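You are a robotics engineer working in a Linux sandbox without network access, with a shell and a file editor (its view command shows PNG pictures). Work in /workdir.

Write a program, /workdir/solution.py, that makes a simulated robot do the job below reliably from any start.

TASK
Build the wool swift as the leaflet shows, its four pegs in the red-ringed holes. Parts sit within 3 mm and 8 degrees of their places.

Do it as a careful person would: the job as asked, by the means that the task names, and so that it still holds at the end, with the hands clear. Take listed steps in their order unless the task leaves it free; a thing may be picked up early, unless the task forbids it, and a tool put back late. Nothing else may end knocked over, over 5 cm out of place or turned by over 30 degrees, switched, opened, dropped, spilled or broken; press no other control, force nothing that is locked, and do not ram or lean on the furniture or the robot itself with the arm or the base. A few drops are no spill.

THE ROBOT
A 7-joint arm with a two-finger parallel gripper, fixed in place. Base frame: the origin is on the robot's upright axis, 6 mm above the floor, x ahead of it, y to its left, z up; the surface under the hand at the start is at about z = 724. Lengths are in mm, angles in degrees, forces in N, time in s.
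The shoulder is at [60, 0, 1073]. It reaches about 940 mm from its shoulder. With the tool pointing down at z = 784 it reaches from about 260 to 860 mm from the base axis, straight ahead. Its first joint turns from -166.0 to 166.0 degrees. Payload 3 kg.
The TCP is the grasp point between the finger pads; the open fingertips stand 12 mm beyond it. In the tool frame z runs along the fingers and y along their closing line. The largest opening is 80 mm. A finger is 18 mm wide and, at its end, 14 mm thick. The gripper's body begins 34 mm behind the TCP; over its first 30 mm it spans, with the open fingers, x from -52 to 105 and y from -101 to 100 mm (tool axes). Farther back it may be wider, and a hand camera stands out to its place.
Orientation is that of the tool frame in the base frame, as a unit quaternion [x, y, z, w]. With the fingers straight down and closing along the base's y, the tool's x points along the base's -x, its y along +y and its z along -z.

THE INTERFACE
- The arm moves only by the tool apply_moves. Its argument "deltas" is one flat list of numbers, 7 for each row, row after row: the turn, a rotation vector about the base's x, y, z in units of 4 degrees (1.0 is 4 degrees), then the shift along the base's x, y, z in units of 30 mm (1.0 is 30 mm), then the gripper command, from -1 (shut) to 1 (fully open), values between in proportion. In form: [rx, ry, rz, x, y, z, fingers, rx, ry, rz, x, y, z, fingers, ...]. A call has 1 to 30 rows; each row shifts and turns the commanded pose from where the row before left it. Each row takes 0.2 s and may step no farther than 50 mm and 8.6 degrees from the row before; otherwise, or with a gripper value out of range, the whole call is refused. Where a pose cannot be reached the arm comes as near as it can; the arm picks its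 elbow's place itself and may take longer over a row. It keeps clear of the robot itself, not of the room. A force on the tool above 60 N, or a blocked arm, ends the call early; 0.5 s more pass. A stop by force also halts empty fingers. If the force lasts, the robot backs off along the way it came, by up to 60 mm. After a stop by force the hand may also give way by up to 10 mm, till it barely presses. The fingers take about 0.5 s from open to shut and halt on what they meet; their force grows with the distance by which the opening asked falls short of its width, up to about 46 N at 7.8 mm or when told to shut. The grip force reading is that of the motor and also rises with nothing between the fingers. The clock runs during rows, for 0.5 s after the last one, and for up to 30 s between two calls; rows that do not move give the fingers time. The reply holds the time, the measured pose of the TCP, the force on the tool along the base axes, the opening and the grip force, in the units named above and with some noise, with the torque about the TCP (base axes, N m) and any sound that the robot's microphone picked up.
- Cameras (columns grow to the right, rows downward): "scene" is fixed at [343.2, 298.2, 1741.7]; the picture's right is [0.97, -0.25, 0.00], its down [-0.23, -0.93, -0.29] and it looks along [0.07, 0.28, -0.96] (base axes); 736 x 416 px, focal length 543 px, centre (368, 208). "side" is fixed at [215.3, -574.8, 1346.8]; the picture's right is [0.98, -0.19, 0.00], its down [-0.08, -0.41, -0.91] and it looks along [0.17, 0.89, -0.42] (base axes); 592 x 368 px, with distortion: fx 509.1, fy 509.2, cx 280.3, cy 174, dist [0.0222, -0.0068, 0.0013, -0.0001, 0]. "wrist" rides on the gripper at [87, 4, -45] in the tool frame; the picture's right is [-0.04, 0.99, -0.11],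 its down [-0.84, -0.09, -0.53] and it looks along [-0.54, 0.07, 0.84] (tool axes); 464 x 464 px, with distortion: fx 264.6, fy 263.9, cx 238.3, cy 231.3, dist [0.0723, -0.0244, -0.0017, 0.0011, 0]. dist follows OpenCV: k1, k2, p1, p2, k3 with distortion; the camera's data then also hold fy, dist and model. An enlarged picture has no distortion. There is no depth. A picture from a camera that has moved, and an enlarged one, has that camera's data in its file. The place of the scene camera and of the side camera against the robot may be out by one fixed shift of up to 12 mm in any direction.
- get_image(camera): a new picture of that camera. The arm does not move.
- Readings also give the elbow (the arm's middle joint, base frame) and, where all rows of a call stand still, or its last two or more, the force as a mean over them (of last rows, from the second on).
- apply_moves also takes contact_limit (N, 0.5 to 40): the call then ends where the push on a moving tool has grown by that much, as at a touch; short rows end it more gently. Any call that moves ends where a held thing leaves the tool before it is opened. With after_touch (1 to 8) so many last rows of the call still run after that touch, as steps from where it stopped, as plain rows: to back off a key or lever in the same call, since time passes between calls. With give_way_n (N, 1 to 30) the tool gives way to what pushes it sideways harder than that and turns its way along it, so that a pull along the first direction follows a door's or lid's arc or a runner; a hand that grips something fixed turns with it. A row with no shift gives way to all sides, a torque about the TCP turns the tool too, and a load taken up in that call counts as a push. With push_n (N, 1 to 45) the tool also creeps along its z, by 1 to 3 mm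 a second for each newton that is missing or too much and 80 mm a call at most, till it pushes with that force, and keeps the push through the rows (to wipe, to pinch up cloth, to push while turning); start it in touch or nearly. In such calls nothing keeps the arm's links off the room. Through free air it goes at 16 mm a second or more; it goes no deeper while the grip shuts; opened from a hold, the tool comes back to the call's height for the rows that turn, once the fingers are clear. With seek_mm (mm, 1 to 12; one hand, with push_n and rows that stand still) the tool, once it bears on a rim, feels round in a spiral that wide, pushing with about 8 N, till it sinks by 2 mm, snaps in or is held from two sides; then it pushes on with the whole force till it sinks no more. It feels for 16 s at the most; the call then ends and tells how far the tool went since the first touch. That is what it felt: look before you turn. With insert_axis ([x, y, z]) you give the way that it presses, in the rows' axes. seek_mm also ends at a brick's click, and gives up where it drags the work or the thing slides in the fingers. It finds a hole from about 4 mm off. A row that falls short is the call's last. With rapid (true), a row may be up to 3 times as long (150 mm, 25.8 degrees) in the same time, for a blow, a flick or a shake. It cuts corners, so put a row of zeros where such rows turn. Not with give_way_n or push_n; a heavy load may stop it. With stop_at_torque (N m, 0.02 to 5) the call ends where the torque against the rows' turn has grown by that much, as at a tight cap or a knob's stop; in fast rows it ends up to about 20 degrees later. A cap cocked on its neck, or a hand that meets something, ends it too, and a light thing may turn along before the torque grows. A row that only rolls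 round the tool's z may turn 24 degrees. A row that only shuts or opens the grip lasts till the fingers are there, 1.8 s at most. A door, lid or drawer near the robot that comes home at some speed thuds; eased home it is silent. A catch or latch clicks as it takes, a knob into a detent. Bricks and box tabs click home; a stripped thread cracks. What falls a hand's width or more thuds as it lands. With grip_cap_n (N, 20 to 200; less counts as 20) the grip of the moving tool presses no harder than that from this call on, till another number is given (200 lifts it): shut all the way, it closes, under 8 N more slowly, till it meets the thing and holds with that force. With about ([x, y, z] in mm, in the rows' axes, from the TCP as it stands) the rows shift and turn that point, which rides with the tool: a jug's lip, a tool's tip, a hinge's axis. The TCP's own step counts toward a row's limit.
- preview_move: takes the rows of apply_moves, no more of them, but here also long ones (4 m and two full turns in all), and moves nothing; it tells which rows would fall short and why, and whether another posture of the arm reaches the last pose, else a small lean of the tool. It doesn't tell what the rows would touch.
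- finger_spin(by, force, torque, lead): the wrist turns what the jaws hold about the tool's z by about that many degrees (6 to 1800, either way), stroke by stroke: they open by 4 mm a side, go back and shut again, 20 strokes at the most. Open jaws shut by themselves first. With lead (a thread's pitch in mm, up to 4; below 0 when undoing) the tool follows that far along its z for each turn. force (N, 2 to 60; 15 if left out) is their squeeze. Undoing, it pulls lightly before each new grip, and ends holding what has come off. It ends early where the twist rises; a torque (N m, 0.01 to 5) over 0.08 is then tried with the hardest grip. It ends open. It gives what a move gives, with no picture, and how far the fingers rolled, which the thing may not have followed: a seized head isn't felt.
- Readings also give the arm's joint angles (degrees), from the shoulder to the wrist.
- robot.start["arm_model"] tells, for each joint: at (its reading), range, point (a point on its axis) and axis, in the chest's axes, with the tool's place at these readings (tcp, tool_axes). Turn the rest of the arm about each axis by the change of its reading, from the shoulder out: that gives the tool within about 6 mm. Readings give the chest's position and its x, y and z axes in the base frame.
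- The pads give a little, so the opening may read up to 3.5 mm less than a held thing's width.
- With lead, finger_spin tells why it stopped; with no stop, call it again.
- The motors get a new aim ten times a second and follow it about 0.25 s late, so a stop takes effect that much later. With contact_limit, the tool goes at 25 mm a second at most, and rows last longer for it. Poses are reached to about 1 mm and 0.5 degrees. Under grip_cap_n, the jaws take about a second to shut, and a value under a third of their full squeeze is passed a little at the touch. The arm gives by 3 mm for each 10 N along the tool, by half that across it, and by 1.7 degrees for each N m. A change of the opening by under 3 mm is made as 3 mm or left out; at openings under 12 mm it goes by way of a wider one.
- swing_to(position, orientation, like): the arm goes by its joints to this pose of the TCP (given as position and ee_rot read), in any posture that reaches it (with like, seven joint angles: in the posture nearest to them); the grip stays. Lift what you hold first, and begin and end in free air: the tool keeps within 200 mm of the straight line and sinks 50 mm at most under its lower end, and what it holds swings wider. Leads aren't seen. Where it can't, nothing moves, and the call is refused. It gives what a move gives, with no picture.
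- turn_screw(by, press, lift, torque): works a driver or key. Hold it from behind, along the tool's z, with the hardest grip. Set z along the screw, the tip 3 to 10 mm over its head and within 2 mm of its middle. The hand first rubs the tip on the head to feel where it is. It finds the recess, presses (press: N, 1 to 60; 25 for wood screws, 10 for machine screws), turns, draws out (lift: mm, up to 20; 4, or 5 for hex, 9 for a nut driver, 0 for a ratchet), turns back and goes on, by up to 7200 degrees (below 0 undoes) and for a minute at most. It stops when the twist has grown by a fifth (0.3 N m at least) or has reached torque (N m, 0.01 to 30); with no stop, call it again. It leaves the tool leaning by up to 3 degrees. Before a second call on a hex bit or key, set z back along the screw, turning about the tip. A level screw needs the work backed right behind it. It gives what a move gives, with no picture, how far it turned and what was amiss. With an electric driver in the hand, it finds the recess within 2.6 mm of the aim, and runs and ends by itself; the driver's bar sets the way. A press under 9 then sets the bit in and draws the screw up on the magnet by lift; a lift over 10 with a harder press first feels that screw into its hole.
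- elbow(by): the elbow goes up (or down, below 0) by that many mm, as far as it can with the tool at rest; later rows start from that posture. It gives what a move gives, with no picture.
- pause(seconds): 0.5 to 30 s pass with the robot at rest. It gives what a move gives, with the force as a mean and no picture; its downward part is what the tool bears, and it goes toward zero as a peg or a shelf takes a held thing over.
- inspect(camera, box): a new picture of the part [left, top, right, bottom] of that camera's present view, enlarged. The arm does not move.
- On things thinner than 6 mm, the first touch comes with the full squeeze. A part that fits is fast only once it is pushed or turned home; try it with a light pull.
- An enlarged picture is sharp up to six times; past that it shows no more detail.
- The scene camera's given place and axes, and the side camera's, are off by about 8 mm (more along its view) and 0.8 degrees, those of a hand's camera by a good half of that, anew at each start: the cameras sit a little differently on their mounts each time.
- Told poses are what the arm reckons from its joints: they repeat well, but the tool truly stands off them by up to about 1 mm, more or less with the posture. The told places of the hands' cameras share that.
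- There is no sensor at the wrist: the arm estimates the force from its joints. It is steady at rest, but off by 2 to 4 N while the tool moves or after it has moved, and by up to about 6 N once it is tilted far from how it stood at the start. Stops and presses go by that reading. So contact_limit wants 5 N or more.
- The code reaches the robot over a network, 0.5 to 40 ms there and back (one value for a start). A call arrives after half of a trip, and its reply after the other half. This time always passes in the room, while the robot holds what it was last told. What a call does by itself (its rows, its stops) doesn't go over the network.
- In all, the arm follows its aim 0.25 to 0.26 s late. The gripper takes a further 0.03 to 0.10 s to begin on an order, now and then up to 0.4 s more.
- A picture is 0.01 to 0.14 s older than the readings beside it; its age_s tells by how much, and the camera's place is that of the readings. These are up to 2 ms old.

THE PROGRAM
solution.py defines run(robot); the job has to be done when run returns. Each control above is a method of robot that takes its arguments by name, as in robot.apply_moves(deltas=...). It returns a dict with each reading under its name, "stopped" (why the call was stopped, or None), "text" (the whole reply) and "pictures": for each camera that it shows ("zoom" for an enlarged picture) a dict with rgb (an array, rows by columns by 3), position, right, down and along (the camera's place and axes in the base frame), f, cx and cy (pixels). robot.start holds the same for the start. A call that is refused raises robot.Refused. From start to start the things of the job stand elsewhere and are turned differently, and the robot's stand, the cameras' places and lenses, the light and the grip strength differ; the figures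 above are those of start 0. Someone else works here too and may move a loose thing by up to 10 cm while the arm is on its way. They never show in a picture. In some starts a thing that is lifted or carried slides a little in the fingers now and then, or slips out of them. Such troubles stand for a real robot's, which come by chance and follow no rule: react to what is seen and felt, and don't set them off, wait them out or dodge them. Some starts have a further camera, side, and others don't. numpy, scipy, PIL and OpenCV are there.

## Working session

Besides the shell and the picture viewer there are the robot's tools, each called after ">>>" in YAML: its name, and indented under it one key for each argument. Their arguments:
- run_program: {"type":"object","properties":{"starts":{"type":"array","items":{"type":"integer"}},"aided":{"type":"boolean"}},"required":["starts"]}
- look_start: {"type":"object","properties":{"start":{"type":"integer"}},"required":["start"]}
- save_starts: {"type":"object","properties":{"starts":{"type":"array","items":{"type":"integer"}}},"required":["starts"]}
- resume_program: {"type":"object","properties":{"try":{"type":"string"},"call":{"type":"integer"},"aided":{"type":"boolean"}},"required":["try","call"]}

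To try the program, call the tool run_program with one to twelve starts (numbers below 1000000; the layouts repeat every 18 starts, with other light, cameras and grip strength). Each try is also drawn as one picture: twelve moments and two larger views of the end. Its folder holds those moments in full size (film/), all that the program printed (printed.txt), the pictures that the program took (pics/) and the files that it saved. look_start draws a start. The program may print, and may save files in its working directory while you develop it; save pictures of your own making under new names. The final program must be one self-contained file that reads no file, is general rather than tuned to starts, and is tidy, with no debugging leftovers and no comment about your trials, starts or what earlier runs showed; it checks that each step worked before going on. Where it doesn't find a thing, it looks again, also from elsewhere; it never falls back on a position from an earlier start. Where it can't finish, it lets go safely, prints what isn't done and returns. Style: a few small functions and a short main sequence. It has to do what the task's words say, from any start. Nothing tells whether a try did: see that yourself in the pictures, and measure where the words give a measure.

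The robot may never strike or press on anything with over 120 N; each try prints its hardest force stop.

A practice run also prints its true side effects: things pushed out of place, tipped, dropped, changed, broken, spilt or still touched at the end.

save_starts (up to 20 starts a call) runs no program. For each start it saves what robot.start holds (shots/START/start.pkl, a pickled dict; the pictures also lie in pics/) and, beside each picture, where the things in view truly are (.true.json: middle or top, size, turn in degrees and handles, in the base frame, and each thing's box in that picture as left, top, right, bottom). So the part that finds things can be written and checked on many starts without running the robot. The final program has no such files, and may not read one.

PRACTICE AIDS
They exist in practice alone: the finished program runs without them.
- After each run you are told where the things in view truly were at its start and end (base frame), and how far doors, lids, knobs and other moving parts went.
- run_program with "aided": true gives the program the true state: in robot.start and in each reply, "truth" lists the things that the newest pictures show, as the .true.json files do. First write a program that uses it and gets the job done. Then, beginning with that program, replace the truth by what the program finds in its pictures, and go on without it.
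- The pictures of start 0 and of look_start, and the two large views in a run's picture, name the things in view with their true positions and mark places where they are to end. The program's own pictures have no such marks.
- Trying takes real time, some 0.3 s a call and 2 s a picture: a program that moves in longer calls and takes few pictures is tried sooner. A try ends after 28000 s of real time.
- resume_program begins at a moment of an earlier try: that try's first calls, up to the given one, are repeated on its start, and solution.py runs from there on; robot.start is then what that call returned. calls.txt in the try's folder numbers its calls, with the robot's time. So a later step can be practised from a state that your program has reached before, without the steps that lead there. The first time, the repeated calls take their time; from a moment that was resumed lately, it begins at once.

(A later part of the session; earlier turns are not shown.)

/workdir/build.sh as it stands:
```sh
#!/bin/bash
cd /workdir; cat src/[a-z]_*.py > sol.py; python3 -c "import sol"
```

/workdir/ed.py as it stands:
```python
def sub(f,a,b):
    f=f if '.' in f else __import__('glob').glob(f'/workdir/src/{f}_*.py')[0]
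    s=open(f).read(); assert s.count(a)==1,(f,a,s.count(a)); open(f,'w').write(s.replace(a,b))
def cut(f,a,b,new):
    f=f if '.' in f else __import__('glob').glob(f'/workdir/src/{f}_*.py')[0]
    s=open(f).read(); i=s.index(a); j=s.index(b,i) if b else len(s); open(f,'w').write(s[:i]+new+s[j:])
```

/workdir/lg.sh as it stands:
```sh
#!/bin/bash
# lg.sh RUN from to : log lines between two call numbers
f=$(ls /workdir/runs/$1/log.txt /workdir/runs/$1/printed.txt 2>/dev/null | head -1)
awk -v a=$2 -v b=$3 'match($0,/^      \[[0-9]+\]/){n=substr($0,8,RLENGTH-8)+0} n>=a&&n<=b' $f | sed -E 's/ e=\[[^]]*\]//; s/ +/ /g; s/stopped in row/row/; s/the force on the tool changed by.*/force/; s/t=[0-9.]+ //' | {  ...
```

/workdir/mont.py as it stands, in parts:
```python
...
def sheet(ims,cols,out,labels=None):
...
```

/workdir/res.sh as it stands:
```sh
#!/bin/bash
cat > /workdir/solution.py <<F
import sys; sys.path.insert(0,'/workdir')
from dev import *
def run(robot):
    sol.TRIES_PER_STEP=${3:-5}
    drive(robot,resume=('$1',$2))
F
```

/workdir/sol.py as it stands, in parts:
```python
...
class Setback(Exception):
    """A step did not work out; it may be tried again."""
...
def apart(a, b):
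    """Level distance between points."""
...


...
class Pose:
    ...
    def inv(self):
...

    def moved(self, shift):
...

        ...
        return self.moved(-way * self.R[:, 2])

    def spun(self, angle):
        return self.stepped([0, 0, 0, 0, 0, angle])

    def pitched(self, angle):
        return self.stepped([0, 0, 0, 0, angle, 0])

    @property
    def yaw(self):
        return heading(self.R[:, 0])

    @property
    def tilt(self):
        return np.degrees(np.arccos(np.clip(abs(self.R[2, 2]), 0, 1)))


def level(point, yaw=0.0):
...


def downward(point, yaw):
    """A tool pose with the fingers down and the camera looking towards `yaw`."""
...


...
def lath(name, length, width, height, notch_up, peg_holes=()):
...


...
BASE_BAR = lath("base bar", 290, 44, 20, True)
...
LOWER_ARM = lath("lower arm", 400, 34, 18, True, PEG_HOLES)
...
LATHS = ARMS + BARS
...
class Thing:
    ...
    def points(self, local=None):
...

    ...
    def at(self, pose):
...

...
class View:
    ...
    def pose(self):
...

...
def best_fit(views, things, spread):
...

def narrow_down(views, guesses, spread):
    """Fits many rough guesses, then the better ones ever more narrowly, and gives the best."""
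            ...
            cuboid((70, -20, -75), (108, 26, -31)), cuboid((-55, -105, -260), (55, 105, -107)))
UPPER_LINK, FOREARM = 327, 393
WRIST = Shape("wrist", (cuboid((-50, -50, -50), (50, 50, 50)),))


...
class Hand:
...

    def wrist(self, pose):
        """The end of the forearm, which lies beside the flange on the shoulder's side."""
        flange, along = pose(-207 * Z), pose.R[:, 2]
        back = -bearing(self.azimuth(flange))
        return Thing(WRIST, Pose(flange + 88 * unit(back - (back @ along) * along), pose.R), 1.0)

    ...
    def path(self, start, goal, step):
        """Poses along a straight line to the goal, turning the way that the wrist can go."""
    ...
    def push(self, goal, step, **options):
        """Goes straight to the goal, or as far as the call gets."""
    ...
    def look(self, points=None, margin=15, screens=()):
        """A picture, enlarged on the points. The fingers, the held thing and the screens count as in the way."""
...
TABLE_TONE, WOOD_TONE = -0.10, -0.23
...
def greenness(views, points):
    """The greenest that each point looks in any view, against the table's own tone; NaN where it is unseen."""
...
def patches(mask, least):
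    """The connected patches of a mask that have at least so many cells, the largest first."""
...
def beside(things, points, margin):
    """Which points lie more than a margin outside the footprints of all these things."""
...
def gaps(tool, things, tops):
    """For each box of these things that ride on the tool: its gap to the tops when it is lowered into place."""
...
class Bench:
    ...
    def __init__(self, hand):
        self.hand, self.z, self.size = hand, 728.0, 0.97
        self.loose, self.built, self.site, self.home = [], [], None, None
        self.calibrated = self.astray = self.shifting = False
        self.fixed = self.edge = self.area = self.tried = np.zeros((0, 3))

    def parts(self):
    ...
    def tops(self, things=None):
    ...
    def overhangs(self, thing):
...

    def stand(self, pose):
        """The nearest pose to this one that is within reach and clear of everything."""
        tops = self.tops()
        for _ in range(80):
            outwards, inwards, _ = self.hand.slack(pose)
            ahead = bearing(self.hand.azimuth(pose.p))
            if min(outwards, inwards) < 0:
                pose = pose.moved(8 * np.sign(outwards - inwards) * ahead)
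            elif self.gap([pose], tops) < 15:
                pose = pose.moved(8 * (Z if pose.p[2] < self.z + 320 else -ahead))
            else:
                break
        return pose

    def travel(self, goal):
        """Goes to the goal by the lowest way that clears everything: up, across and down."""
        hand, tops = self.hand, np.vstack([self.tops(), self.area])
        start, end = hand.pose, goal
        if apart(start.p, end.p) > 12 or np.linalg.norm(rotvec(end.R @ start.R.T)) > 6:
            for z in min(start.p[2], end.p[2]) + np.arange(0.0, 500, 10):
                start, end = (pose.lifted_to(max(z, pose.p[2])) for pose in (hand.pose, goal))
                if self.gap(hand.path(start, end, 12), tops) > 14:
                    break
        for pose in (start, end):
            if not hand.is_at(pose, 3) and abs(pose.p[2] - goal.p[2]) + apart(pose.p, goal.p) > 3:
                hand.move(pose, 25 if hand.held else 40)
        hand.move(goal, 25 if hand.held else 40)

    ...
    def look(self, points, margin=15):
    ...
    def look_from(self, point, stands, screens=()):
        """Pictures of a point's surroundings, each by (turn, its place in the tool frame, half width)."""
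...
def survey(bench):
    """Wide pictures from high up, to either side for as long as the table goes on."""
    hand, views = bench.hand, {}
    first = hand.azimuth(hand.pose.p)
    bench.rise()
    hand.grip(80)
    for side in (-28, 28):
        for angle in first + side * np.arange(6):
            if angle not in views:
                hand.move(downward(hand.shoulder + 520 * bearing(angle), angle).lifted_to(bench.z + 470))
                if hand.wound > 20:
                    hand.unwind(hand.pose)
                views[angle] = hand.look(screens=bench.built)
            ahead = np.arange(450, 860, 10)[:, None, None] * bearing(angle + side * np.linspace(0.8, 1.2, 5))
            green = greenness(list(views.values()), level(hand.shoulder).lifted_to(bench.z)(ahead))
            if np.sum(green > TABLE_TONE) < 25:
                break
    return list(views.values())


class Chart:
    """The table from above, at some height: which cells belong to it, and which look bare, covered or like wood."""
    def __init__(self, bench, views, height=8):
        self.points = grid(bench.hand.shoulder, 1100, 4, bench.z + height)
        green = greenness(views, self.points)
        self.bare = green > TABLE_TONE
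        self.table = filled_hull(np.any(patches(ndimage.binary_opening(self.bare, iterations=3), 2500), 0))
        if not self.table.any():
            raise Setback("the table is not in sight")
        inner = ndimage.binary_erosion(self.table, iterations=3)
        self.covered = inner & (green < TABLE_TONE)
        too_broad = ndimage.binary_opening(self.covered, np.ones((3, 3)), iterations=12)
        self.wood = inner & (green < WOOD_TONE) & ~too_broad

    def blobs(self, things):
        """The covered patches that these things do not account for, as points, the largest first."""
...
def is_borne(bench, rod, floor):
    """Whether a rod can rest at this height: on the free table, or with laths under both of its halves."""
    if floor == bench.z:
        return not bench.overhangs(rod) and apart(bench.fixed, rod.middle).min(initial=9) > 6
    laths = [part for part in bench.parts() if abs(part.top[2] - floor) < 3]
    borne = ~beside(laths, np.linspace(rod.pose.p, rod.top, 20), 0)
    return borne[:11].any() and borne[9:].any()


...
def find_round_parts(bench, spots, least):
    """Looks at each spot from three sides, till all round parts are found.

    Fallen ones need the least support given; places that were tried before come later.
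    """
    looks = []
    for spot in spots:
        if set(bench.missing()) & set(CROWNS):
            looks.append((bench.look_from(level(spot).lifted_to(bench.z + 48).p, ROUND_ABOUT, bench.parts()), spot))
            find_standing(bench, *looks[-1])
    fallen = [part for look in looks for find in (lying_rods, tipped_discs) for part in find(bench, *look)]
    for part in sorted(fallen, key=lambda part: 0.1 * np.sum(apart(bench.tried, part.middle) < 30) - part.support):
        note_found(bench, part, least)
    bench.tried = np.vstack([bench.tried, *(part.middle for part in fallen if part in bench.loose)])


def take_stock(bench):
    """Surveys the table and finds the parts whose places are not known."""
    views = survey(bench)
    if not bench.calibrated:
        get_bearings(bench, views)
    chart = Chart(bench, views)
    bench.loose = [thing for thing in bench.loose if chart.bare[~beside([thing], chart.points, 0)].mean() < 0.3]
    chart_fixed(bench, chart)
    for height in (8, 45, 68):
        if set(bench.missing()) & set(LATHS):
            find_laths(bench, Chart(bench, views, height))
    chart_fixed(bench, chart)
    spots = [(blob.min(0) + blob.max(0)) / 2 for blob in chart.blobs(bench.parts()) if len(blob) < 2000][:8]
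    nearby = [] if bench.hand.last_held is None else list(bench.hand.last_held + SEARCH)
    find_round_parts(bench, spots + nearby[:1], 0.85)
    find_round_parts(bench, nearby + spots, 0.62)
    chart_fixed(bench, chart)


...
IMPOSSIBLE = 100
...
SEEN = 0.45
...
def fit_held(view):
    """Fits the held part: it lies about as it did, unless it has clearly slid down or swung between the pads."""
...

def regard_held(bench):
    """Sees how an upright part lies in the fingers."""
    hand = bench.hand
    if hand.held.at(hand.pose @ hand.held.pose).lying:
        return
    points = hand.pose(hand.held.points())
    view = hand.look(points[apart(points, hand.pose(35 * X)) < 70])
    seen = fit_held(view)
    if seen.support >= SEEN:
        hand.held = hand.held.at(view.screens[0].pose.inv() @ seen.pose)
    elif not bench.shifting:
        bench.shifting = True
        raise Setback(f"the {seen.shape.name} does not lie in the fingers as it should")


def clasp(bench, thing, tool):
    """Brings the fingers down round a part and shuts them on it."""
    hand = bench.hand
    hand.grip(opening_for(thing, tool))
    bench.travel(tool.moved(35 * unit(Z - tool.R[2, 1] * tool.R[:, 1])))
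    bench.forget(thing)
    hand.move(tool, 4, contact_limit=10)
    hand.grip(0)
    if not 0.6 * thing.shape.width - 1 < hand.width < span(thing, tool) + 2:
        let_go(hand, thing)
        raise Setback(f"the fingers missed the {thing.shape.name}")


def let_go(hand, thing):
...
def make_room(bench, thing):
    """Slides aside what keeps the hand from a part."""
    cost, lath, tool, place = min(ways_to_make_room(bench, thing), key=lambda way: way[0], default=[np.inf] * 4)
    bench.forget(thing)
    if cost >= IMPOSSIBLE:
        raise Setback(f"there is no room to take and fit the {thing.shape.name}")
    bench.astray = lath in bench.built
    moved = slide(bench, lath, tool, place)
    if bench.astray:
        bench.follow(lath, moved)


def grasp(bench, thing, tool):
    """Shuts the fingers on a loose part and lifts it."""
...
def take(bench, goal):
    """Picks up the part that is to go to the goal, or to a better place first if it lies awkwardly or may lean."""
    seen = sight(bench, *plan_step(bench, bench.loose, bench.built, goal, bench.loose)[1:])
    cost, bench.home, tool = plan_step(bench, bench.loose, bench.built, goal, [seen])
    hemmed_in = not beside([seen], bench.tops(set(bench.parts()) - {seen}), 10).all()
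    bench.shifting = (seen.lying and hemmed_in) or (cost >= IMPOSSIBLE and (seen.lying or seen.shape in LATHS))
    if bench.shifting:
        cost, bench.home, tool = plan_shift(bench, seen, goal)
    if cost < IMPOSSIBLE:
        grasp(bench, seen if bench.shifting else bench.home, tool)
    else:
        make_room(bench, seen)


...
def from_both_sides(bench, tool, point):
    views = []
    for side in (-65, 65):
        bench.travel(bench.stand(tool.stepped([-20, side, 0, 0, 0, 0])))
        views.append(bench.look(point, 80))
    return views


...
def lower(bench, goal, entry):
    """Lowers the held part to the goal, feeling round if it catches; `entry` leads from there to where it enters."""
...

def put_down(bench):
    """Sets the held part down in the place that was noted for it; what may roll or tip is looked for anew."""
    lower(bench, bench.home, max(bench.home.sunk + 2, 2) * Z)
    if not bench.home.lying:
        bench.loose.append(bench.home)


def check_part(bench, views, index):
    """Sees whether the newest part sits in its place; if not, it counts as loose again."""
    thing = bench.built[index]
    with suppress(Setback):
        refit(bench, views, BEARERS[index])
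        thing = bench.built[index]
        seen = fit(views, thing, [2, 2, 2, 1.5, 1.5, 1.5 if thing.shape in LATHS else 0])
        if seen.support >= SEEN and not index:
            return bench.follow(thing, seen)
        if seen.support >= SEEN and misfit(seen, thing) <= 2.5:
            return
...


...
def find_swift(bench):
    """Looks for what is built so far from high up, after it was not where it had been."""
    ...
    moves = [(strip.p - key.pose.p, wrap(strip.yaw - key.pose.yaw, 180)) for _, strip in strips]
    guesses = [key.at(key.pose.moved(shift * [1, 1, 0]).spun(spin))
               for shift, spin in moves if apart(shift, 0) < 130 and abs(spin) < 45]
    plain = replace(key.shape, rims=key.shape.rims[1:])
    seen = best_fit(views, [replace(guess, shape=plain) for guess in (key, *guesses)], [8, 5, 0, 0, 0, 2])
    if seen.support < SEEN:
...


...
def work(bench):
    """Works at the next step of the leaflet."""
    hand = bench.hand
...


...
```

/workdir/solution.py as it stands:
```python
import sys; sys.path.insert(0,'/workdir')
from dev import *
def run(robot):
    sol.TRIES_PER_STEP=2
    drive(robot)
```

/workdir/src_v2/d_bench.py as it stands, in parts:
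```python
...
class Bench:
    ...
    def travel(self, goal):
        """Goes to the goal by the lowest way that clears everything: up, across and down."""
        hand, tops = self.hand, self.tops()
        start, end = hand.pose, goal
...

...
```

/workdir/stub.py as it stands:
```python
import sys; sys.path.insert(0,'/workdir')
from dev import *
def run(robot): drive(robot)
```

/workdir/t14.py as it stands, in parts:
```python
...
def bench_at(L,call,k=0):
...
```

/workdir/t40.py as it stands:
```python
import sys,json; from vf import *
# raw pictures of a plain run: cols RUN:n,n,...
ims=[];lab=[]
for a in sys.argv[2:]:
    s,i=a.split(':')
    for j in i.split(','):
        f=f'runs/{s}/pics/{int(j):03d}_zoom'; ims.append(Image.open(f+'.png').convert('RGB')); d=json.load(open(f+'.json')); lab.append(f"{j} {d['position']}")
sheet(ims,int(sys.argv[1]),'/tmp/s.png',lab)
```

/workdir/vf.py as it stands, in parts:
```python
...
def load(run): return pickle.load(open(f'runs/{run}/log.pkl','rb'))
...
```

```bash
cd /workdir && cat > t42.py <<'E'
from t14 import *
L=load(sys.argv[1]); ns=[int(x) for x in sys.argv[2].split(',')]
b=bench_at(L,L['states'][-1][0],-1); vs=[fat(L['views'][n],b.hand.fix) for n in ns]
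c=sol.Chart(b,vs); g=sol.greenness(vs,c.points)
im=np.zeros(g.shape+(3,),np.uint8); im[~np.isnan(g)]=60; im[c.bare]=(0,120,0); im[c.table&c.bare]=(0,190,0); im[c.table&~c.bare]=(90,90,200); im[c.covered]=(255,255,255); im[c.wood]=(255,180,0)
ims=[Image.fromarray(im[::-1]).crop((150,0,551,401)).resize((464,464))]+[Image.fromarray(v.rgb) for v in vs]
for bl in c.blobs(b.parts()): print(len(bl),bl.mean(0))
sheet(ims,3,'/tmp/s.png',['chart']+[str(n) for n in ns])
E
./lg.sh 052_start303 0 80 | grep -v 'find_standing.*sup=0.[0-4]' | cut -c1-140; python - <<'E'
from vf import *
L=load('052_start303'); print(sorted(L['views']))
E
```

```text
== call 0: step 0 base bar
 [1] apply n=2 p=[433.9, 130.2, 1077.8] F=[1.3, -0.1, 0.9] w=80.0 
 [2] apply n=6 p=[551.1, 170.9, 1197.2] F=[2.3, 0.1, 0.5] w=80.0 
 [4] apply n=8 p=[413.2, 381.9, 1197.7] F=[1.6, 0.9, 1.0] w=80.0 
 [6] apply n=8 p=[192.2, 502.4, 1198.1] F=[2.8, 0.3, 1.5] w=80.0 
 [7] swing {'position': [192.2, 502.4, 1198.1], 'orientation': [-0.6108207504107727, 0.7917676502869587, 0.0009997066291502006, -0.000999706
 [9] apply n=8 p=[-58.7, 506.3, 1198.4] F=[2.5, 0.9, 1.1] w=80.0 
 [11] apply n=10 p=[-39.9, 519.7, 859.6] F=[1.2, -0.7, 0.3] w=80.0 
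 [12] apply n=2 p=[-39.8, 520.2, 859.4] F=[2.0, 0.1, 0.5] w=20.0 
 [13] apply n=4 p=[-39.4, 519.4, 765.8] F=[3.7, -0.6, 0.1] w=20.0 
 [14] apply {'contact_limit': 6} n=22 p=[-40.0, 519.9, 737.2] F=[2.9, -2.0, 5.4] w=20.0 STOP row 13: force
 [15] apply n=2 p=[-39.6, 520.0, 740.6] F=[2.9, 0.3, 0.9] w=20.0 
 [16] apply {'contact_limit': 6} n=15 p=[-40.0, 519.9, 737.1] F=[1.8, 0.2, 1.1] w=20.0 STOP row 11: force
 [17] apply n=2 p=[-39.7, 520.0, 740.5] F=[1.3, 0.2, 0.0] w=20.0 
 [18] apply n=3 p=[-39.4, 520.1, 800.0] F=[2.0, 0.5, -0.5] w=20.0 
 [19] apply n=2 p=[-39.5, 520.1, 799.8] F=[2.4, 0.3, -0.1] w=79.8 
 [20] apply n=11 p=[278.8, 399.5, 942.8] F=[1.6, 0.6, 0.1] w=79.8 
 fit#0 calibrate_on [21] lower arm p=[393.34 467.44 723.06] yaw=29.5 tilsup=0.92 d=[-2.66 0.9 -2.04] [ 0. 0. -0.46]
 fit#1 calibrate_on [21] upper arm p=[393.32 467.31 723.49] yaw=29.5 tilsup=0.85 d=[-2.76 0.79 -1.61] [ 0. 0. -0.47]
 [22] apply n=12 p=[278.1, 399.9, 862.5] F=[2.3, -0.3, -0.5] w=79.8 
 [24] apply n=12 p=[348.9, 361.3, 862.7] F=[2.3, 0.1, -0.5] w=79.8 
 [26] apply n=6 p=[208.2, 438.7, 862.7] F=[0.9, -1.2, 1.3] w=79.8 
 [28] apply n=4 p=[317.6, 470.1, 862.7] F=[2.5, 0.8, 0.6] w=79.8 
 [30] apply n=14 p=[277.6, 400.5, 862.8] F=[2.4, -0.3, 0.8] w=79.8 
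 [32] apply n=3 p=[243.0, 419.0, 802.7] F=[1.8, -0.1, 0.7] w=79.8 
 [34] apply n=12 p=[278.3, 400.5, 863.3] F=[2.5, 0.3, 1.5] w=79.8 
 [36] apply n=3 p=[241.2, 353.1, 863.1] F=[1.9, 1.2, 0.9] w=79.8 
 CAL lower arm p=[399.53 467.32 725.1 ] yaw=29.1 tilsup=0.95 size 0.9674 fix [-3.41 3.12 1.76 -0.14 -0.41 0.25]
 [38] apply n=2 p=[240.7, 353.3, 883.5] F=[2.2, -0.2, -0.2] w=79.8 
 [39] apply n=15 p=[8.5, 736.1, 1002.3] F=[2.1, 0.7, 0.5] w=79.8 
 [41] apply n=5 p=[-3.9, 750.8, 880.3] F=[1.3, 0.2, 0.1] w=79.8 
 fit#2 find_laths [40, 42] lower arm p=[ 8.61 733.86 724.92] yaw=40.2 tilsup=0.77 d=[-0.98 -1.97 -0.18] [0. 0. 0.23]
 fit#3 find_laths [40, 42] upper arm p=[ 8.38 733.7 724.79] yaw=40.2 tilsup=0.97 d=[-1.26 -1.94 -0.31] [0. 0. 0.23]
 fit#4 find_laths [40, 42] base bar p=[ 5.46 737.5 725.07] yaw=40.2 tilsup=0.23 d=[-1.06 2.84 -0.03] [0. 0. 0.23]
 fit#5 find_laths [40, 42] cross bar p=[ 11.73 728.95 724.95] yaw=40.2 tilsup=0.20 d=[-1.75 -7.74 -0.15] [0. 0. 0.24]
 [43] apply n=8 p=[160.5, 603.3, 1004.2] F=[2.0, 1.4, 1.3] w=79.8 
 [45] apply n=5 p=[144.0, 615.2, 882.3] F=[1.4, -0.5, 0.9] w=79.8 
 fit#6 find_laths [44, 46] lower arm p=[158.77 603.47 725.14] yaw=55.5 tilsup=0.18 d=[-1.19 0.78 0.04] [0. 0. 0.49]
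 fit#7 find_laths [44, 46] base bar p=[158.66 603.7 724.78] yaw=55.5 tilsup=0.46 d=[-1.07 1.01 -0.32] [0. 0. 0.5]
 fit#8 find_laths [44, 46] cross bar p=[158.65 603.79 724.63] yaw=55.5 tilsup=0.96 d=[-1. 1.06 -0.47] [0. 0. 0.51]
 [47] apply n=6 p=[188.5, 511.2, 1003.7] F=[1.5, -0.2, -0.1] w=79.8 
 [49] apply n=5 p=[173.3, 525.6, 882.4] F=[1.6, -1.6, 0.5] w=79.8 
 fit#9 find_laths [48, 50] lower arm p=[185.82 507.61 725.09] yaw=47.9 tilsup=0.12 d=[-4.78 -1.28 -0.01] [0. 0. 0.41]
 fit#10 find_laths [48, 50] base bar p=[183.98 509.68 724.65] yaw=45.5 tilsup=0.97 d=[-4.49 1.47 -0.45] [ 0. 0. -1.96]
 [51] apply n=8 p=[404.5, 467.9, 1003.1] F=[1.2, 0.2, -0.1] w=79.8 
 [53] apply n=5 p=[394.8, 485.2, 880.6] F=[2.9, -0.7, 1.7] w=79.8 
 fit#11 find_laths [52, 54] lower arm p=[400.04 467.41 724.86] yaw=29.1 tilsup=0.98 d=[-3.81 1.52 -0.24] [ 0. 0. -0.9]
 [55] apply n=21 p=[618.6, 315.5, 932.7] F=[1.7, 0.2, 0.6] w=79.8 
 [57] apply n=9 p=[617.8, 334.4, 932.9] F=[3.2, 0.5, 0.5] w=79.8 
 [59] apply n=10 p=[599.5, 344.5, 932.6] F=[2.0, 0.5, 0.5] w=79.8 
 fit#12 find_standing [56, 58, 60] peg p=[548.74 333.62 729.1 ] yaw=0.0 tilsup=0.93 d=[-0.06 0.02 0. ] [0. 0. 0.]
 fit#13 find_standing [56, 58, 60] peg p=[588.18 379.4 729.12] yaw=0.0 tilsup=0.97 d=[-0.52 -1.1 0.02] [0. 0. 0.]
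 fit#14 find_standing [56, 58, 60] peg p=[637.55 327.48 729.12] yaw=0.0 tilsup=0.94 d=[-1.55 0.18 0.02] [0. 0. 0.]
 fit#15 find_standing [56, 58, 60] peg p=[603.51 286.63 729.11] yaw=0.0 tilsup=0.98 d=[-0.59 0.63 0.01] [0. 0. 0.]
 [61] apply n=18 p=[538.5, 217.0, 933.0] F=[2.6, 0.8, 0.5] w=79.8 
 [63] apply n=10 p=[540.3, 236.4, 932.3] F=[1.7, 0.2, 1.4] w=79.8 
 [65] apply n=10 p=[523.6, 248.1, 933.0] F=[1.7, -0.2, 0.2] w=79.8 
 fit#27 find_standing [62, 64, 66] spindle p=[522.67 229.06 729.1 ] yaw=0.0 tilsup=0.80 d=[ 0.77 -0.14 -0. ] [0. 0. 0.]
 fit#254 narrow_down [62, 64, 66] spacer disc p=[556.87 300.12 737.93] yaw=66.7 tilsup=0.53 d=[ 0.22 0.27 -1.99] [ 1.44 5.84 -0.01]
 fit#255 narrow_down [62, 64, 66] spacer disc p=[568.06 313.33 746.42] yaw=51.1 tilsup=0.53 d=[-0.25 -1.24 2.54] [ 1.6 10.61 0.17]
 fit#263 narrow_down [62, 64, 66] spacer disc p=[556.8 300.07 737.99] yaw=66.8 tilsup=0.54 d=[-0.09 0.03 -0.05] [0.1 0.16 0. ]
 fit#264 narrow_down [62, 64, 66] spacer disc p=[568.03 313.36 746.48] yaw=51.1 tilsup=0.53 d=[-0.05 -0.04 -0.03] [0.08 0.23 0. ]
 fit#265 narrow_down [62, 64, 66] spacer disc p=[555.97 298.68 741.61] yaw=37.4 tilsup=0.52 d=[ 0.43 -0.11 0.04] [-0.43 -0.18 -0. ]
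 fit#266 narrow_down [62, 64, 66] spacer disc p=[564.05 290.12 744.51] yaw=60.5 tilsup=0.51 d=[ 0.13 -0.43 -0.17] [-0.12 -0.84 0.02]
 fit#267 narrow_down [62, 64, 66] spacer disc p=[556.79 300.06 738.01] yaw=66.8 tilsup=0.54 d=[-0.02 0. -0.01] [0.08 0.03 0. ]
 fit#268 narrow_down [62, 64, 66] spacer disc p=[567.99 313.39 746.45] yaw=51.1 tilsup=0.54 d=[ 0.03 -0.05 0.02] [ 0.1 -0.02 -0. ]
 [67] apply n=17 p=[617.7, 314.1, 932.7] F=[2.2, -0.2, -0.2] w=79.8 
 [69] apply n=10 p=[617.9, 334.2, 933.0] F=[1.7, 0.4, -0.1] w=79.8 
 [71] apply n=10 p=[599.3, 344.0, 932.7] F=[1.7, -0.1, -0.5] w=79.8 
 [73] apply n=18 p=[538.3, 216.2, 932.8] F=[1.8, 0.3, 0.2] w=79.8 
 [75] apply n=10 p=[540.6, 235.8, 932.6] F=[1.6, -1.1, -1.1] w=79.8 
 [77] apply n=10 p=[523.4, 247.2, 932.9] F=[2.6, 0.6, 0.9] w=79.8 
 fit#379 narrow_down [68, 70, 72] spacer disc p=[626.74 273.43 742.48] yaw=-59.6 tilsup=0.54 d=[ 0.29 -0.39 0.24] [-2.18 -1.31 0.01]
 fit#388 narrow_down [68, 70, 72] spacer disc p=[626.85 273.37 742.4 ] yaw=-61.2 tilsup=0.53 d=[ 0.09 -0.03 -0.11] [-0.16 -0.34 0. ]
 fit#392 narrow_down [68, 70, 72] spacer disc p=[626.89 273.37 742.39] yaw=-61.9 tilsup=0.51 d=[ 0.01 -0.03 -0.04] [-0.02 -0.14 0. ]
 fit#417 narrow_down [74, 76, 78] spacer disc p=[644.9 310.8 744.05] yaw=-46.4 tilsup=0.62 d=[ 0.18 -0.28 0.05] [-2.76 2.15 -0.02]
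 fit#418 narrow_down [74, 76, 78] spacer disc p=[644.79 310.98 744.13] yaw=-47.2 tilsup=0.62 d=[-0.09 0.06 -0.19] [-0.5 0.42 -0. ]
 fit#427 narrow_down [74, 76, 78] spacer disc p=[644.66 310.93 744.05] yaw=-47.7 tilsup=0.61 d=[ 0.07 -0.12 -0.07] [-0.19 0.18 -0. ]
 fit#431 narrow_down [74, 76, 78] spacer disc p=[644.64 310.94 744.06] yaw=-47.8 tilsup=0.62 d=[-0.01 0. -0.02] [-0.05 0.04 -0. ]
 fit#435 narrow_down [74, 76, 78] spacer disc p=[508.19 220.91 746.3 ] yaw=-124.1 tilsup=0.50 d=[-2.28 -8.79 -2.27] [-1.81 5.88 -0.04]
 fit#457 narrow_down [74, 76, 78] spacer disc p=[508.06 221.12 748.73] yaw=-128.6 tilsup=0.57 d=[-2.43 0.23 0.04] [ 0.38 1.73 -0. ]
 fit#466 narrow_down [74, 76, 78] spacer disc p=[508.04 221.11 749.27] yaw=-128.6 tilsup=0.56 d=[-0.54 0. -0.05] [-0.12 0.08 -0. ]
 fit#470 narrow_down [74, 76, 78] spacer disc p=[508.03 221.1 749.36] yaw=-128.6 tilsup=0.55 d=[-0.09 -0. -0.02] [-0.03 -0.02 -0. ]
 fit#505 narrow_down [74, 76, 78] spacer disc p=[515.74 215.24 738.15] yaw=33.1 tilsup=0.50 d=[ 0.47 -0.02 0.02] [-0.15 -0.19 -0. ]
 fit#510 narrow_down [74, 76, 78] spacer disc p=[523.29 234.09 739.45] yaw=64.1 tilsup=0.51 d=[ 0.11 0. -0.02] [ 0.15 0.05 -0. ]
Setback: not found: spacer disc
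== call 78: step 0 base bar
 [79] apply n=5 p=[523.0, 247.2, 1075.0] F=[2.1, 0.2, 0.6] w=79.8 
 [80] apply n=9 p=[518.9, 244.4, 1194.5] F=[2.9, -0.2, 1.0] w=79.8 
[3, 5, 8, 10, 21, 23, 25, 27, 29, 31, 33, 35, 37, 40, 42, 44, 46, 48, 50, 52, 54, 56, 58, 60, 62, 64, 66, 68, 70, 72, 74, 76, 78, 81, 83, 86, 88, 91, 93, 95, 97, 99, 101, 103, 105, 107, 109, 111, 113, 115, 118]
```

```bash
cd /workdir && python t42.py 052_start303 3,5,8,10
```

```text
5976 [439.73 857.26 733.1 ]
355 [602.47 323.91 733.1 ]
91 [522.52 228.57 733.1 ]
```

View /tmp/s.png

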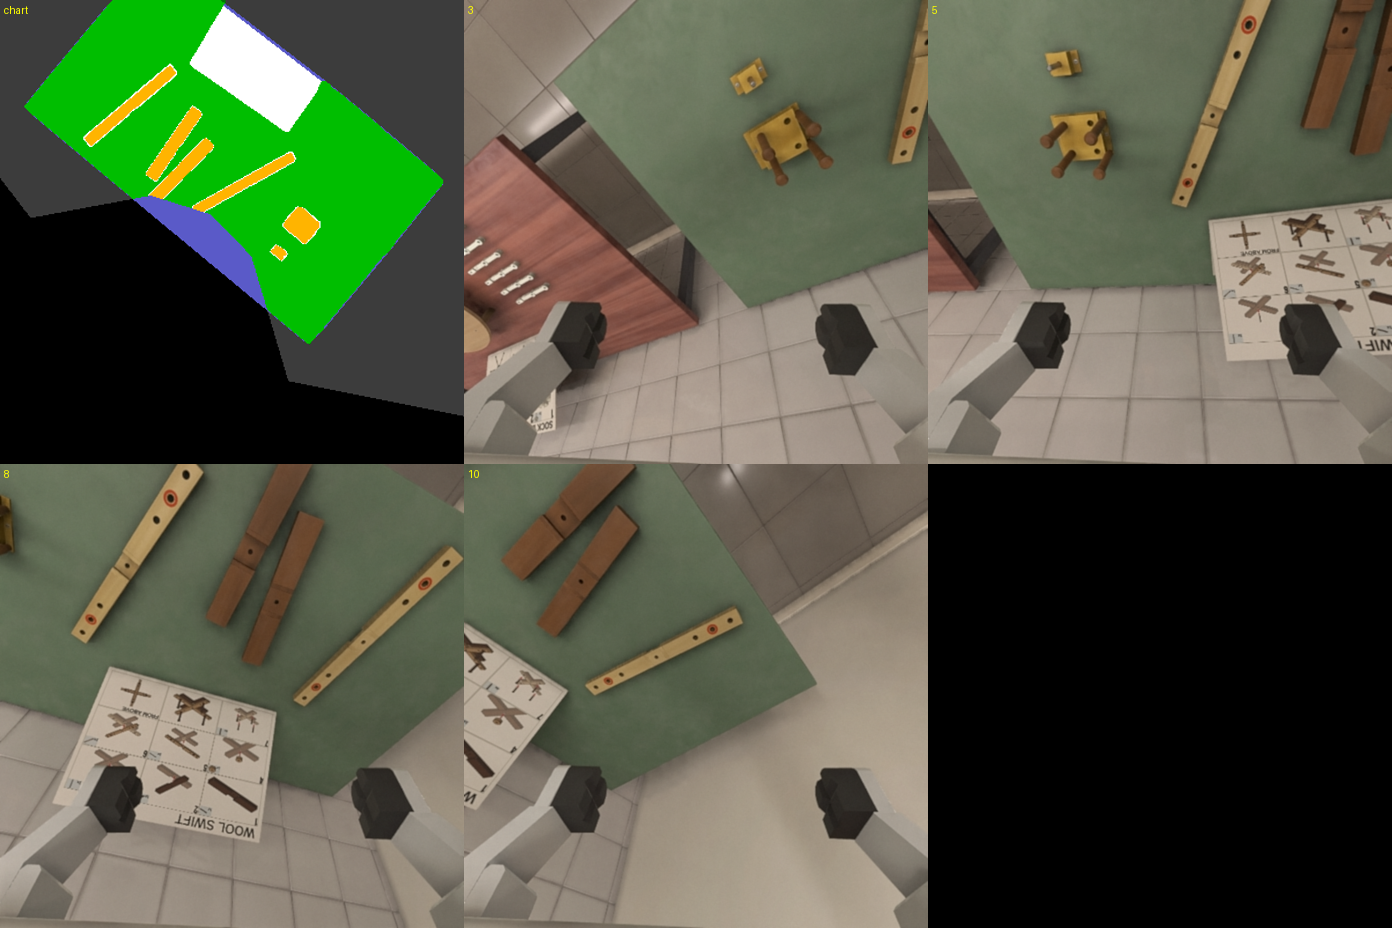

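```bash
cd /workdir && python - <<'E'
import glob,json
for f in sorted(glob.glob('runs/051_start310/pics/*zoom.json'))[28:52]:
    d=json.load(open(f)); print(f[-13:-10],d['position'],d['f'],end=' | ')
E
```

```text
086 [514.1, 343.1, 977.5] 531.7 | 088 [574.3, 315.9, 977.7] 531.9 | 091 [319.2, 499.5, 894.5] 315.4 | 098 [319.1, 499.3, 813.9] 254.9 | 101 [393.5, 537.2, 802.7] 254.9 | 112 [447.5, 578.9, 862.4] 350.8 | 114 [325.6, 534.9, 862.6] 347.1 | 117 [479.6, 656.3, 893.9] 318.4 | 123 [478.4, 654.4, 813.3] 254.9 | 127 [390.9, 516.7, 823.7] 254.9 | 129 [345.9, 637.7, 823.4] 254.9 | 131 [330.7, 465.1, 1070.5] 254.9 | 133 [306.3, 478.0, 1070.7] 254.9 | 136 [330.7, 465.8, 1070.6] 254.9 | 138 [306.1, 477.0, 1070.9] 254.9 | 140 [331.0, 466.0, 1070.1] 254.9 | 142 [306.8, 477.0, 1070.3] 254.9 | 146 [477.7, 654.0, 803.0] 254.9 | 156 [327.4, 341.0, 1239.6] 254.9 | 159 [456.6, 175.2, 1239.5] 254.9 | 161 [492.7, -31.8, 1239.9] 254.9 | 165 [136.4, 426.9, 1240.3] 254.9 | 167 [-73.6, 412.9, 1240.2] 254.9 | 169 [156.5, 707.6, 1047.9] 381.7 | 
```

```bash
cd /workdir && python t40.py 3 051_start310:127,131,133 051_start302:147,153,158,162,169,177
```

```text
(no output)
```

View /tmp/s.png

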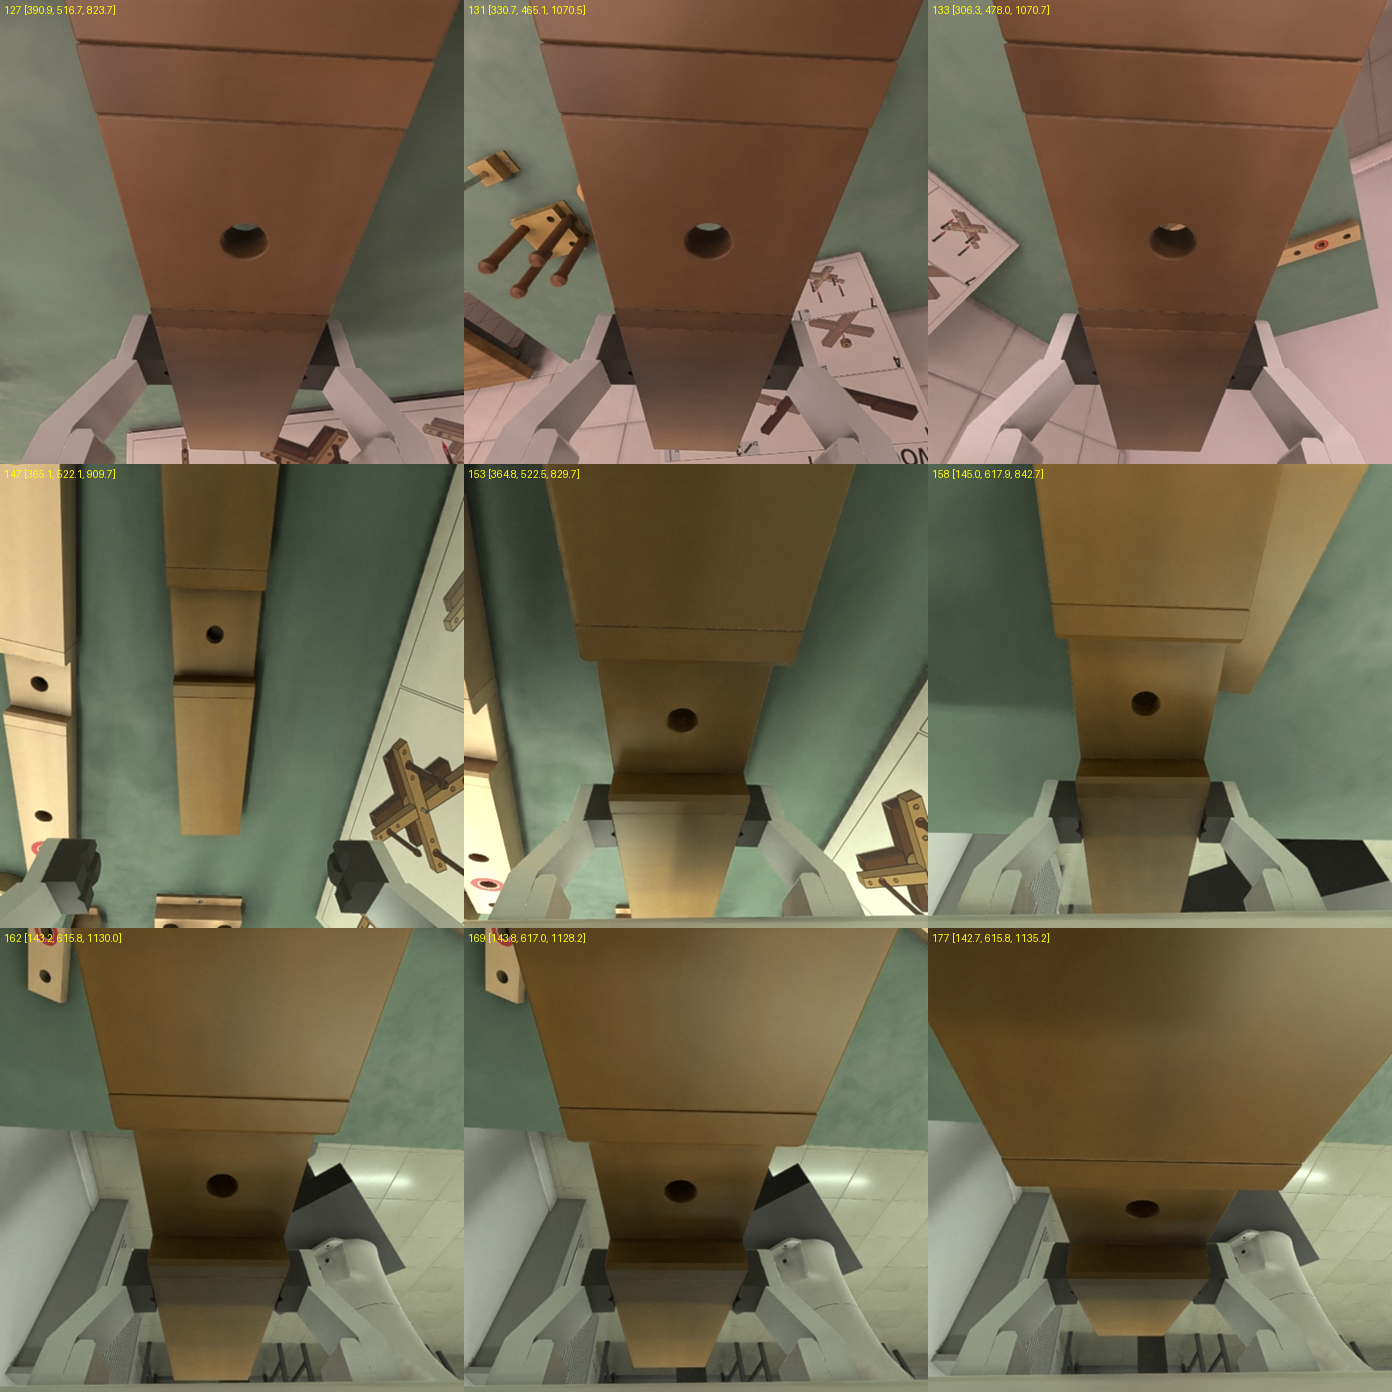

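```bash
cd /workdir && cat > t43.py <<'E'
from t14 import *
import glob,multiprocessing as mp
def one(r):
    L=load(r); b=bench_at(L,L['states'][-1][0],-1)
    ns=[n for n in sorted(L['views'])[:8] if L['views'][n]['position'][2]>1200]
    vs=[fat(L['views'][n],b.hand.fix) for n in ns]; c=sol.Chart(b,vs); g=sol.greenness(vs,c.points)
    d=sol.apart(c.points,b.hand.shoulder)
    return f"{r} lay {int(r.split('start')[1])%18} views {len(ns)} near {d[c.table].min():.0f} "+' '.join(f"[{p.sum()} r={d[p].min():.0f}-{d[p].max():.0f}]" for p in sol.patches(c.table&np.isnan(g),20))
rs=[f.split('/')[1] for f in sorted(glob.glob('runs/050*/log.pkl')+glob.glob('runs/046*/log.pkl')+glob.glob('runs/052*/log.pkl'))]
with mp.Pool(2) as p: print('\n'.join(p.map(one,rs)))
E
python t43.py
```

```text
046_start52 lay 16 views 4 near 400 
046_start53 lay 17 views 5 near 260 [1541 r=260-348]
046_start54 lay 0 views 3 near 405 
046_start55 lay 1 views 4 near 303 [381 r=303-340]
046_start56 lay 2 views 4 near 359 
046_start57 lay 3 views 4 near 249 [652 r=249-301]
046_start58 lay 4 views 4 near 368 
046_start59 lay 5 views 6 near 346 
046_start60 lay 6 views 4 near 323 [319 r=323-356]
046_start61 lay 7 views 4 near 336 
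046_start62 lay 8 views 4 near 342 
046_start63 lay 9 views 5 near 265 [1176 r=265-340]
050_start200 lay 2 views 4 near 355 [55 r=355-368]
050_start201 lay 3 views 5 near 247 [1626 r=247-338]
050_start202 lay 4 views 4 near 365 
050_start203 lay 5 views 4 near 352 [770 r=352-408]
050_start204 lay 6 views 4 near 327 [854 r=327-387]
050_start205 lay 7 views 4 near 332 
050_start206 lay 8 views 4 near 344 
050_start207 lay 9 views 5 near 268 [662 r=268-320]
050_start208 lay 10 views 5 near 329 [43 r=329-344]
050_start209 lay 11 views 5 near 337 [42 r=337-349]
050_start210 lay 12 views 4 near 373 [603 r=373-420]
050_start211 lay 13 views 4 near 350 [931 r=350-411]
052_start302 lay 14 views 5 near 297 [1711 r=297-387]
052_start303 lay 15 views 4 near 291 [3281 r=291-425]
052_start310 lay 4 views 4 near 368 [350 r=368-401]
```

```bash
cd /workdir && cp -r src src_v8 && python - <<'E'
from ed import *
# --- survey gaps
sub('d','''    """Wide pictures from high up, to either side for as long as the table goes on."""''',
'''    """Wide pictures from high up, to either side for as long as the table goes on, and of what these leave out."""''')
sub('d','''    return list(views.values())


class Chart:''','''    return [*views.values(), *look_at_gaps(bench, Chart(bench, list(views.values())))]


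def look_at_gaps(bench, chart):
    """Pictures of the table's near side, where the chart has none."""
    near = (apart(chart.points, bench.hand.shoulder) < 550) & beside(bench.built, chart.points, 60)
    for gap in patches(chart.unseen & near, 30)[:2]:
        yield from bench.look_from(chart.points[gap].mean(0), [(0, (70, 0, 450), 900)], bench.built)


class Chart:''')
sub('d','''        self.covered = inner & (green < TABLE_TONE)
''','''        self.covered, self.unseen = inner & (green < TABLE_TONE), inner & np.isnan(green)
''')
# --- weak fallen parts only after something was held
sub('d','''        return not bench.overhangs(rod) and apart(bench.fixed, rod.middle).min(initial=9) > 6
''','''        return not bench.overhangs(rod)
''')
sub('d','on the free table, or','on the table, or')
sub('d','''    fallen = [part for look in looks for find in (lying_rods, tipped_discs) for part in find(bench, *look)]
''','''    fallen = [part for look in looks for find in (lying_rods, tipped_discs) for part in find(bench, *look)
              if not bench.site or apart(bench.fixed, part.middle).min(initial=9) > 6]
''')
sub('d','''    find_round_parts(bench, nearby + spots, 0.62)
''','''    if nearby:
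        find_round_parts(bench, nearby + spots, 0.62)
''')
# --- clearance for a tipping lath
sub('b','''    def wrist(self, pose):''','''    def dipped(self, pose):
        """A held lath as it would hang, with the tool at this pose, if it tipped between the pads."""
        laths = [self.held] if self.held and self.held.shape in LATHS else []
        return [lath.at(pose.pitched(-TIPPING) @ lath.pose) for lath in laths]

    def wrist(self, pose):''')
sub('b','UPPER_LINK, FOREARM = 327, 393\n','UPPER_LINK, FOREARM = 327, 393\nTIPPING = 13\n')
sub('d','''    def stand(self, pose):''','''    def is_free(self, poses, tops):
        """Whether the hand clears the table and the tops at these poses, even if what it holds should tip."""
        dipped = (lath for pose in poses for lath in self.hand.dipped(pose))
        return (self.gap(poses, np.vstack([tops, self.area])) > 14
                and all(gaps(lath.pose, [lath], tops).min() > 4 for lath in dipped))

    def stand(self, pose):''')
sub('d','hand, tops = self.hand, np.vstack([self.tops(), self.area])','hand, tops = self.hand, self.tops()')
sub('d','if self.gap(hand.path(start, end, 12), tops) > 14:','if self.is_free(hand.path(start, end, 12), tops):')
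sub('d','self.loose, self.built, self.site, self.home = [], [], None, None','self.loose, self.built = [], []\n        self.site = self.home = self.home_tool = None')
# --- held laths
sub('f','''    if seen.support >= SEEN:
        hand.held = hand.held.at(view.screens[0].pose.inv() @ seen.pose)
    elif not bench.shifting:
''','''    if seen.support >= SEEN:
        hand.held = hand.held.at(view.screens[0].pose.inv() @ seen.pose)
    if (seen.support < SEEN or (seen.shape in LATHS and seen.pose.tilt > TIPPING)) and not bench.shifting:
''')
sub('f','''    if cost < IMPOSSIBLE:
        grasp(''','''    if cost < IMPOSSIBLE:
        bench.home_tool = bench.home.pose @ seen.pose.inv() @ tool
        grasp(''')
sub('f','''        views.append(bench.look(point, 80))
''','''        if bench.hand.holds_lath:
            regard_held(bench)
        views.append(bench.look(point, 80))
''')
sub('b','''        laths = [self.held] if self.held and self.held.shape in LATHS else []
        return [lath.at(pose.pitched(-TIPPING) @ lath.pose) for lath in laths]
''','''        return [self.held.at(pose.pitched(-TIPPING) @ self.held.pose)] if self.holds_lath else []
''')
sub('b','''    def dipped(self, pose):''','''    @property
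    def holds_lath(self):
        return bool(self.held) and self.held.shape in LATHS

    def dipped(self, pose):''')
cut('f','def put_down(bench):','def check_part(','''def put_down(bench):
    """Sets the held part down in the place that was noted for it; a lath, on whatever has come to lie there.

    What may roll, tip or lie askew is looked for anew.
    """
    hand, home = bench.hand, bench.home
    if hand.holds_lath:
        bench.travel(bench.stand(bench.home_tool.moved(40 * Z)))
        hand.push(bench.home_tool, 4, contact_limit=15)
        return let_go(hand, home)
    lower(bench, home, max(home.sunk + 2, 2) * Z)
    if not home.lying:
        bench.loose.append(home)


''')
sub('f','''    guesses = [key.at(key.pose.moved(shift * [1, 1, 0]).spun(spin))
               for shift, spin in moves if apart(shift, 0) < 130 and abs(spin) < 45]
''','''    most_spin = 90 if key.shape in (BASE_BAR, LOWER_ARM) else 45
    guesses = [key.at(key.pose.moved(shift * [1, 1, 0]).spun(spin) @ level(along * X)) for shift, spin in moves
               for along in range(-60, 61, 20) if apart(shift, 0) < 160 and abs(spin) <= most_spin]
''')
sub('f','''    seen = best_fit(views, [replace(guess, shape=plain) for guess in (key, *guesses)], [8, 5, 0, 0, 0, 2])''',
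'''    seen = narrow_down(views, [replace(guess, shape=plain) for guess in (key, *guesses)], [8, 5, 0, 0, 0, 3])''')
sub('g','''    """Works at the next step of the leaflet."""''','''    """Works at the next step of the leaflet; a lath left in the hand by a setback is laid down to free the view."""''')
sub('g','''    if bench.astray:
        find_swift(bench)''','''    if hand.holds_lath:
        put_down(bench)
    if bench.astray:
        find_swift(bench)''')
E
./build.sh; awk 'length>120' sol.py; python - <<'E'
from t14 import *
L=load('052_start302'); b=bench_at(L,236); h=b.hand
p=sol.downward([400,400,850],20)@sol.Pose(np.zeros(3),np.eye(3))
print((p@h.held.pose).tilt,(p@h.held.pose).p,[ (l.pose.tilt,l.pose.p) for l in h.dipped(p)])
E
```

```text
15.292109170317822 [353.14 382.91 819.63] [(np.float64(28.291272830748284), array([360.76, 385.68, 809.19]))]
```

```bash
cd /workdir && python - <<'E'
from ed import *
cut('f','def regard_held(bench):','def clasp(','''def regard_held(bench):
    """Sees how an upright part lies in the fingers."""
    hand = bench.hand
    before = hand.held.at(hand.pose @ hand.held.pose)
    if before.lying:
        return
    view = hand.look(before.points()[apart(before.points(), hand.pose(35 * X)) < 70])
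    seen = fit_held(view)
    tipped = hand.holds_lath and (before.pose.inv() @ seen.pose).tilt > TIPPING
    if seen.support >= SEEN:
        hand.held = hand.held.at(view.screens[0].pose.inv() @ seen.pose)
    if (seen.support < SEEN or tipped) and not bench.shifting:
        bench.shifting = True
        raise Setback(f"the {seen.shape.name} does not lie in the fingers as it should")


''')
sub('f','bench.home_tool.moved(40 * Z)','bench.home_tool.moved(90 * Z)')
sub('f','''    if hand.holds_lath:
        bench.travel(bench.stand(bench.home_tool''','''    bench.shifting = True
    if hand.holds_lath:
        regard_held(bench)
        bench.travel(bench.stand(bench.home_tool''')
E
./build.sh; awk 'length>120' sol.py; ./res.sh 052_start302 236 9
```

```text
(no output)
```

>>> resume_program:
  try: "052_start302"
  call: 236

```text
start 302: the program ran to its end; ended at 358 s after 5 calls; force stops 0; side effects: ys arm1 is still touched; picture: runs/053_start302/film.png
truly, at the start (base frame, mm): 
truly, at the end (base frame, mm): swift base bar middle [67.0, 521.0, 749.0], turned 21.0 degrees; swift cross bar middle [67.0, 520.0, 749.0], turned -69.0 degrees; steel spindle middle [65.0, 519.0, 777.0], turned -28.0 degrees; swift spacer disc middle [66.0, 519.0, 770.0], turned 173.0 degrees; swift arm middle [65.0, 518.0, 789.0], turned 83.0 degrees; swift arm middle [102.0, 388.0, 1120.0], turned -96.0 degrees; swift peg middle [605.0, 288.0, 798.0], turned -42.0 degrees; swift peg middle [644.0, 253.0, 798.0], turned -42.0 degrees; swift peg middle [642.0, 329.0, 798.0], turned -42.0 degrees; swift peg middle [681.0, 294.0, 798.0], turned -42.0 degrees
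built 5 misfit 0 off [] | 
    build(bench)
    ~~~~~^^^^^^^
  File "/workdir/sol.py", line 1694, in build
    work(bench)
    ~~~~^^^^^^^
  File "/workdir/dev.py", line 104, in work
    try: w0(bench)
         ~~^^^^^^^
  File "/workdir/sol.py", line 1649, in work
    put_down(bench)
    ~~~~~~~~^^^^^^^
  File "/workdir/sol.py", line 1530, in put_down
    bench.travel(bench.stand(bench.home_tool.moved(90 * Z)))
                             ^^^^^^^^^^^^^^^^^^^^^
AttributeError: 'NoneType' object has no attribute 'moved'
```

```bash
cd /workdir && cp stub.py solution.py
```

```text
(no output)
```

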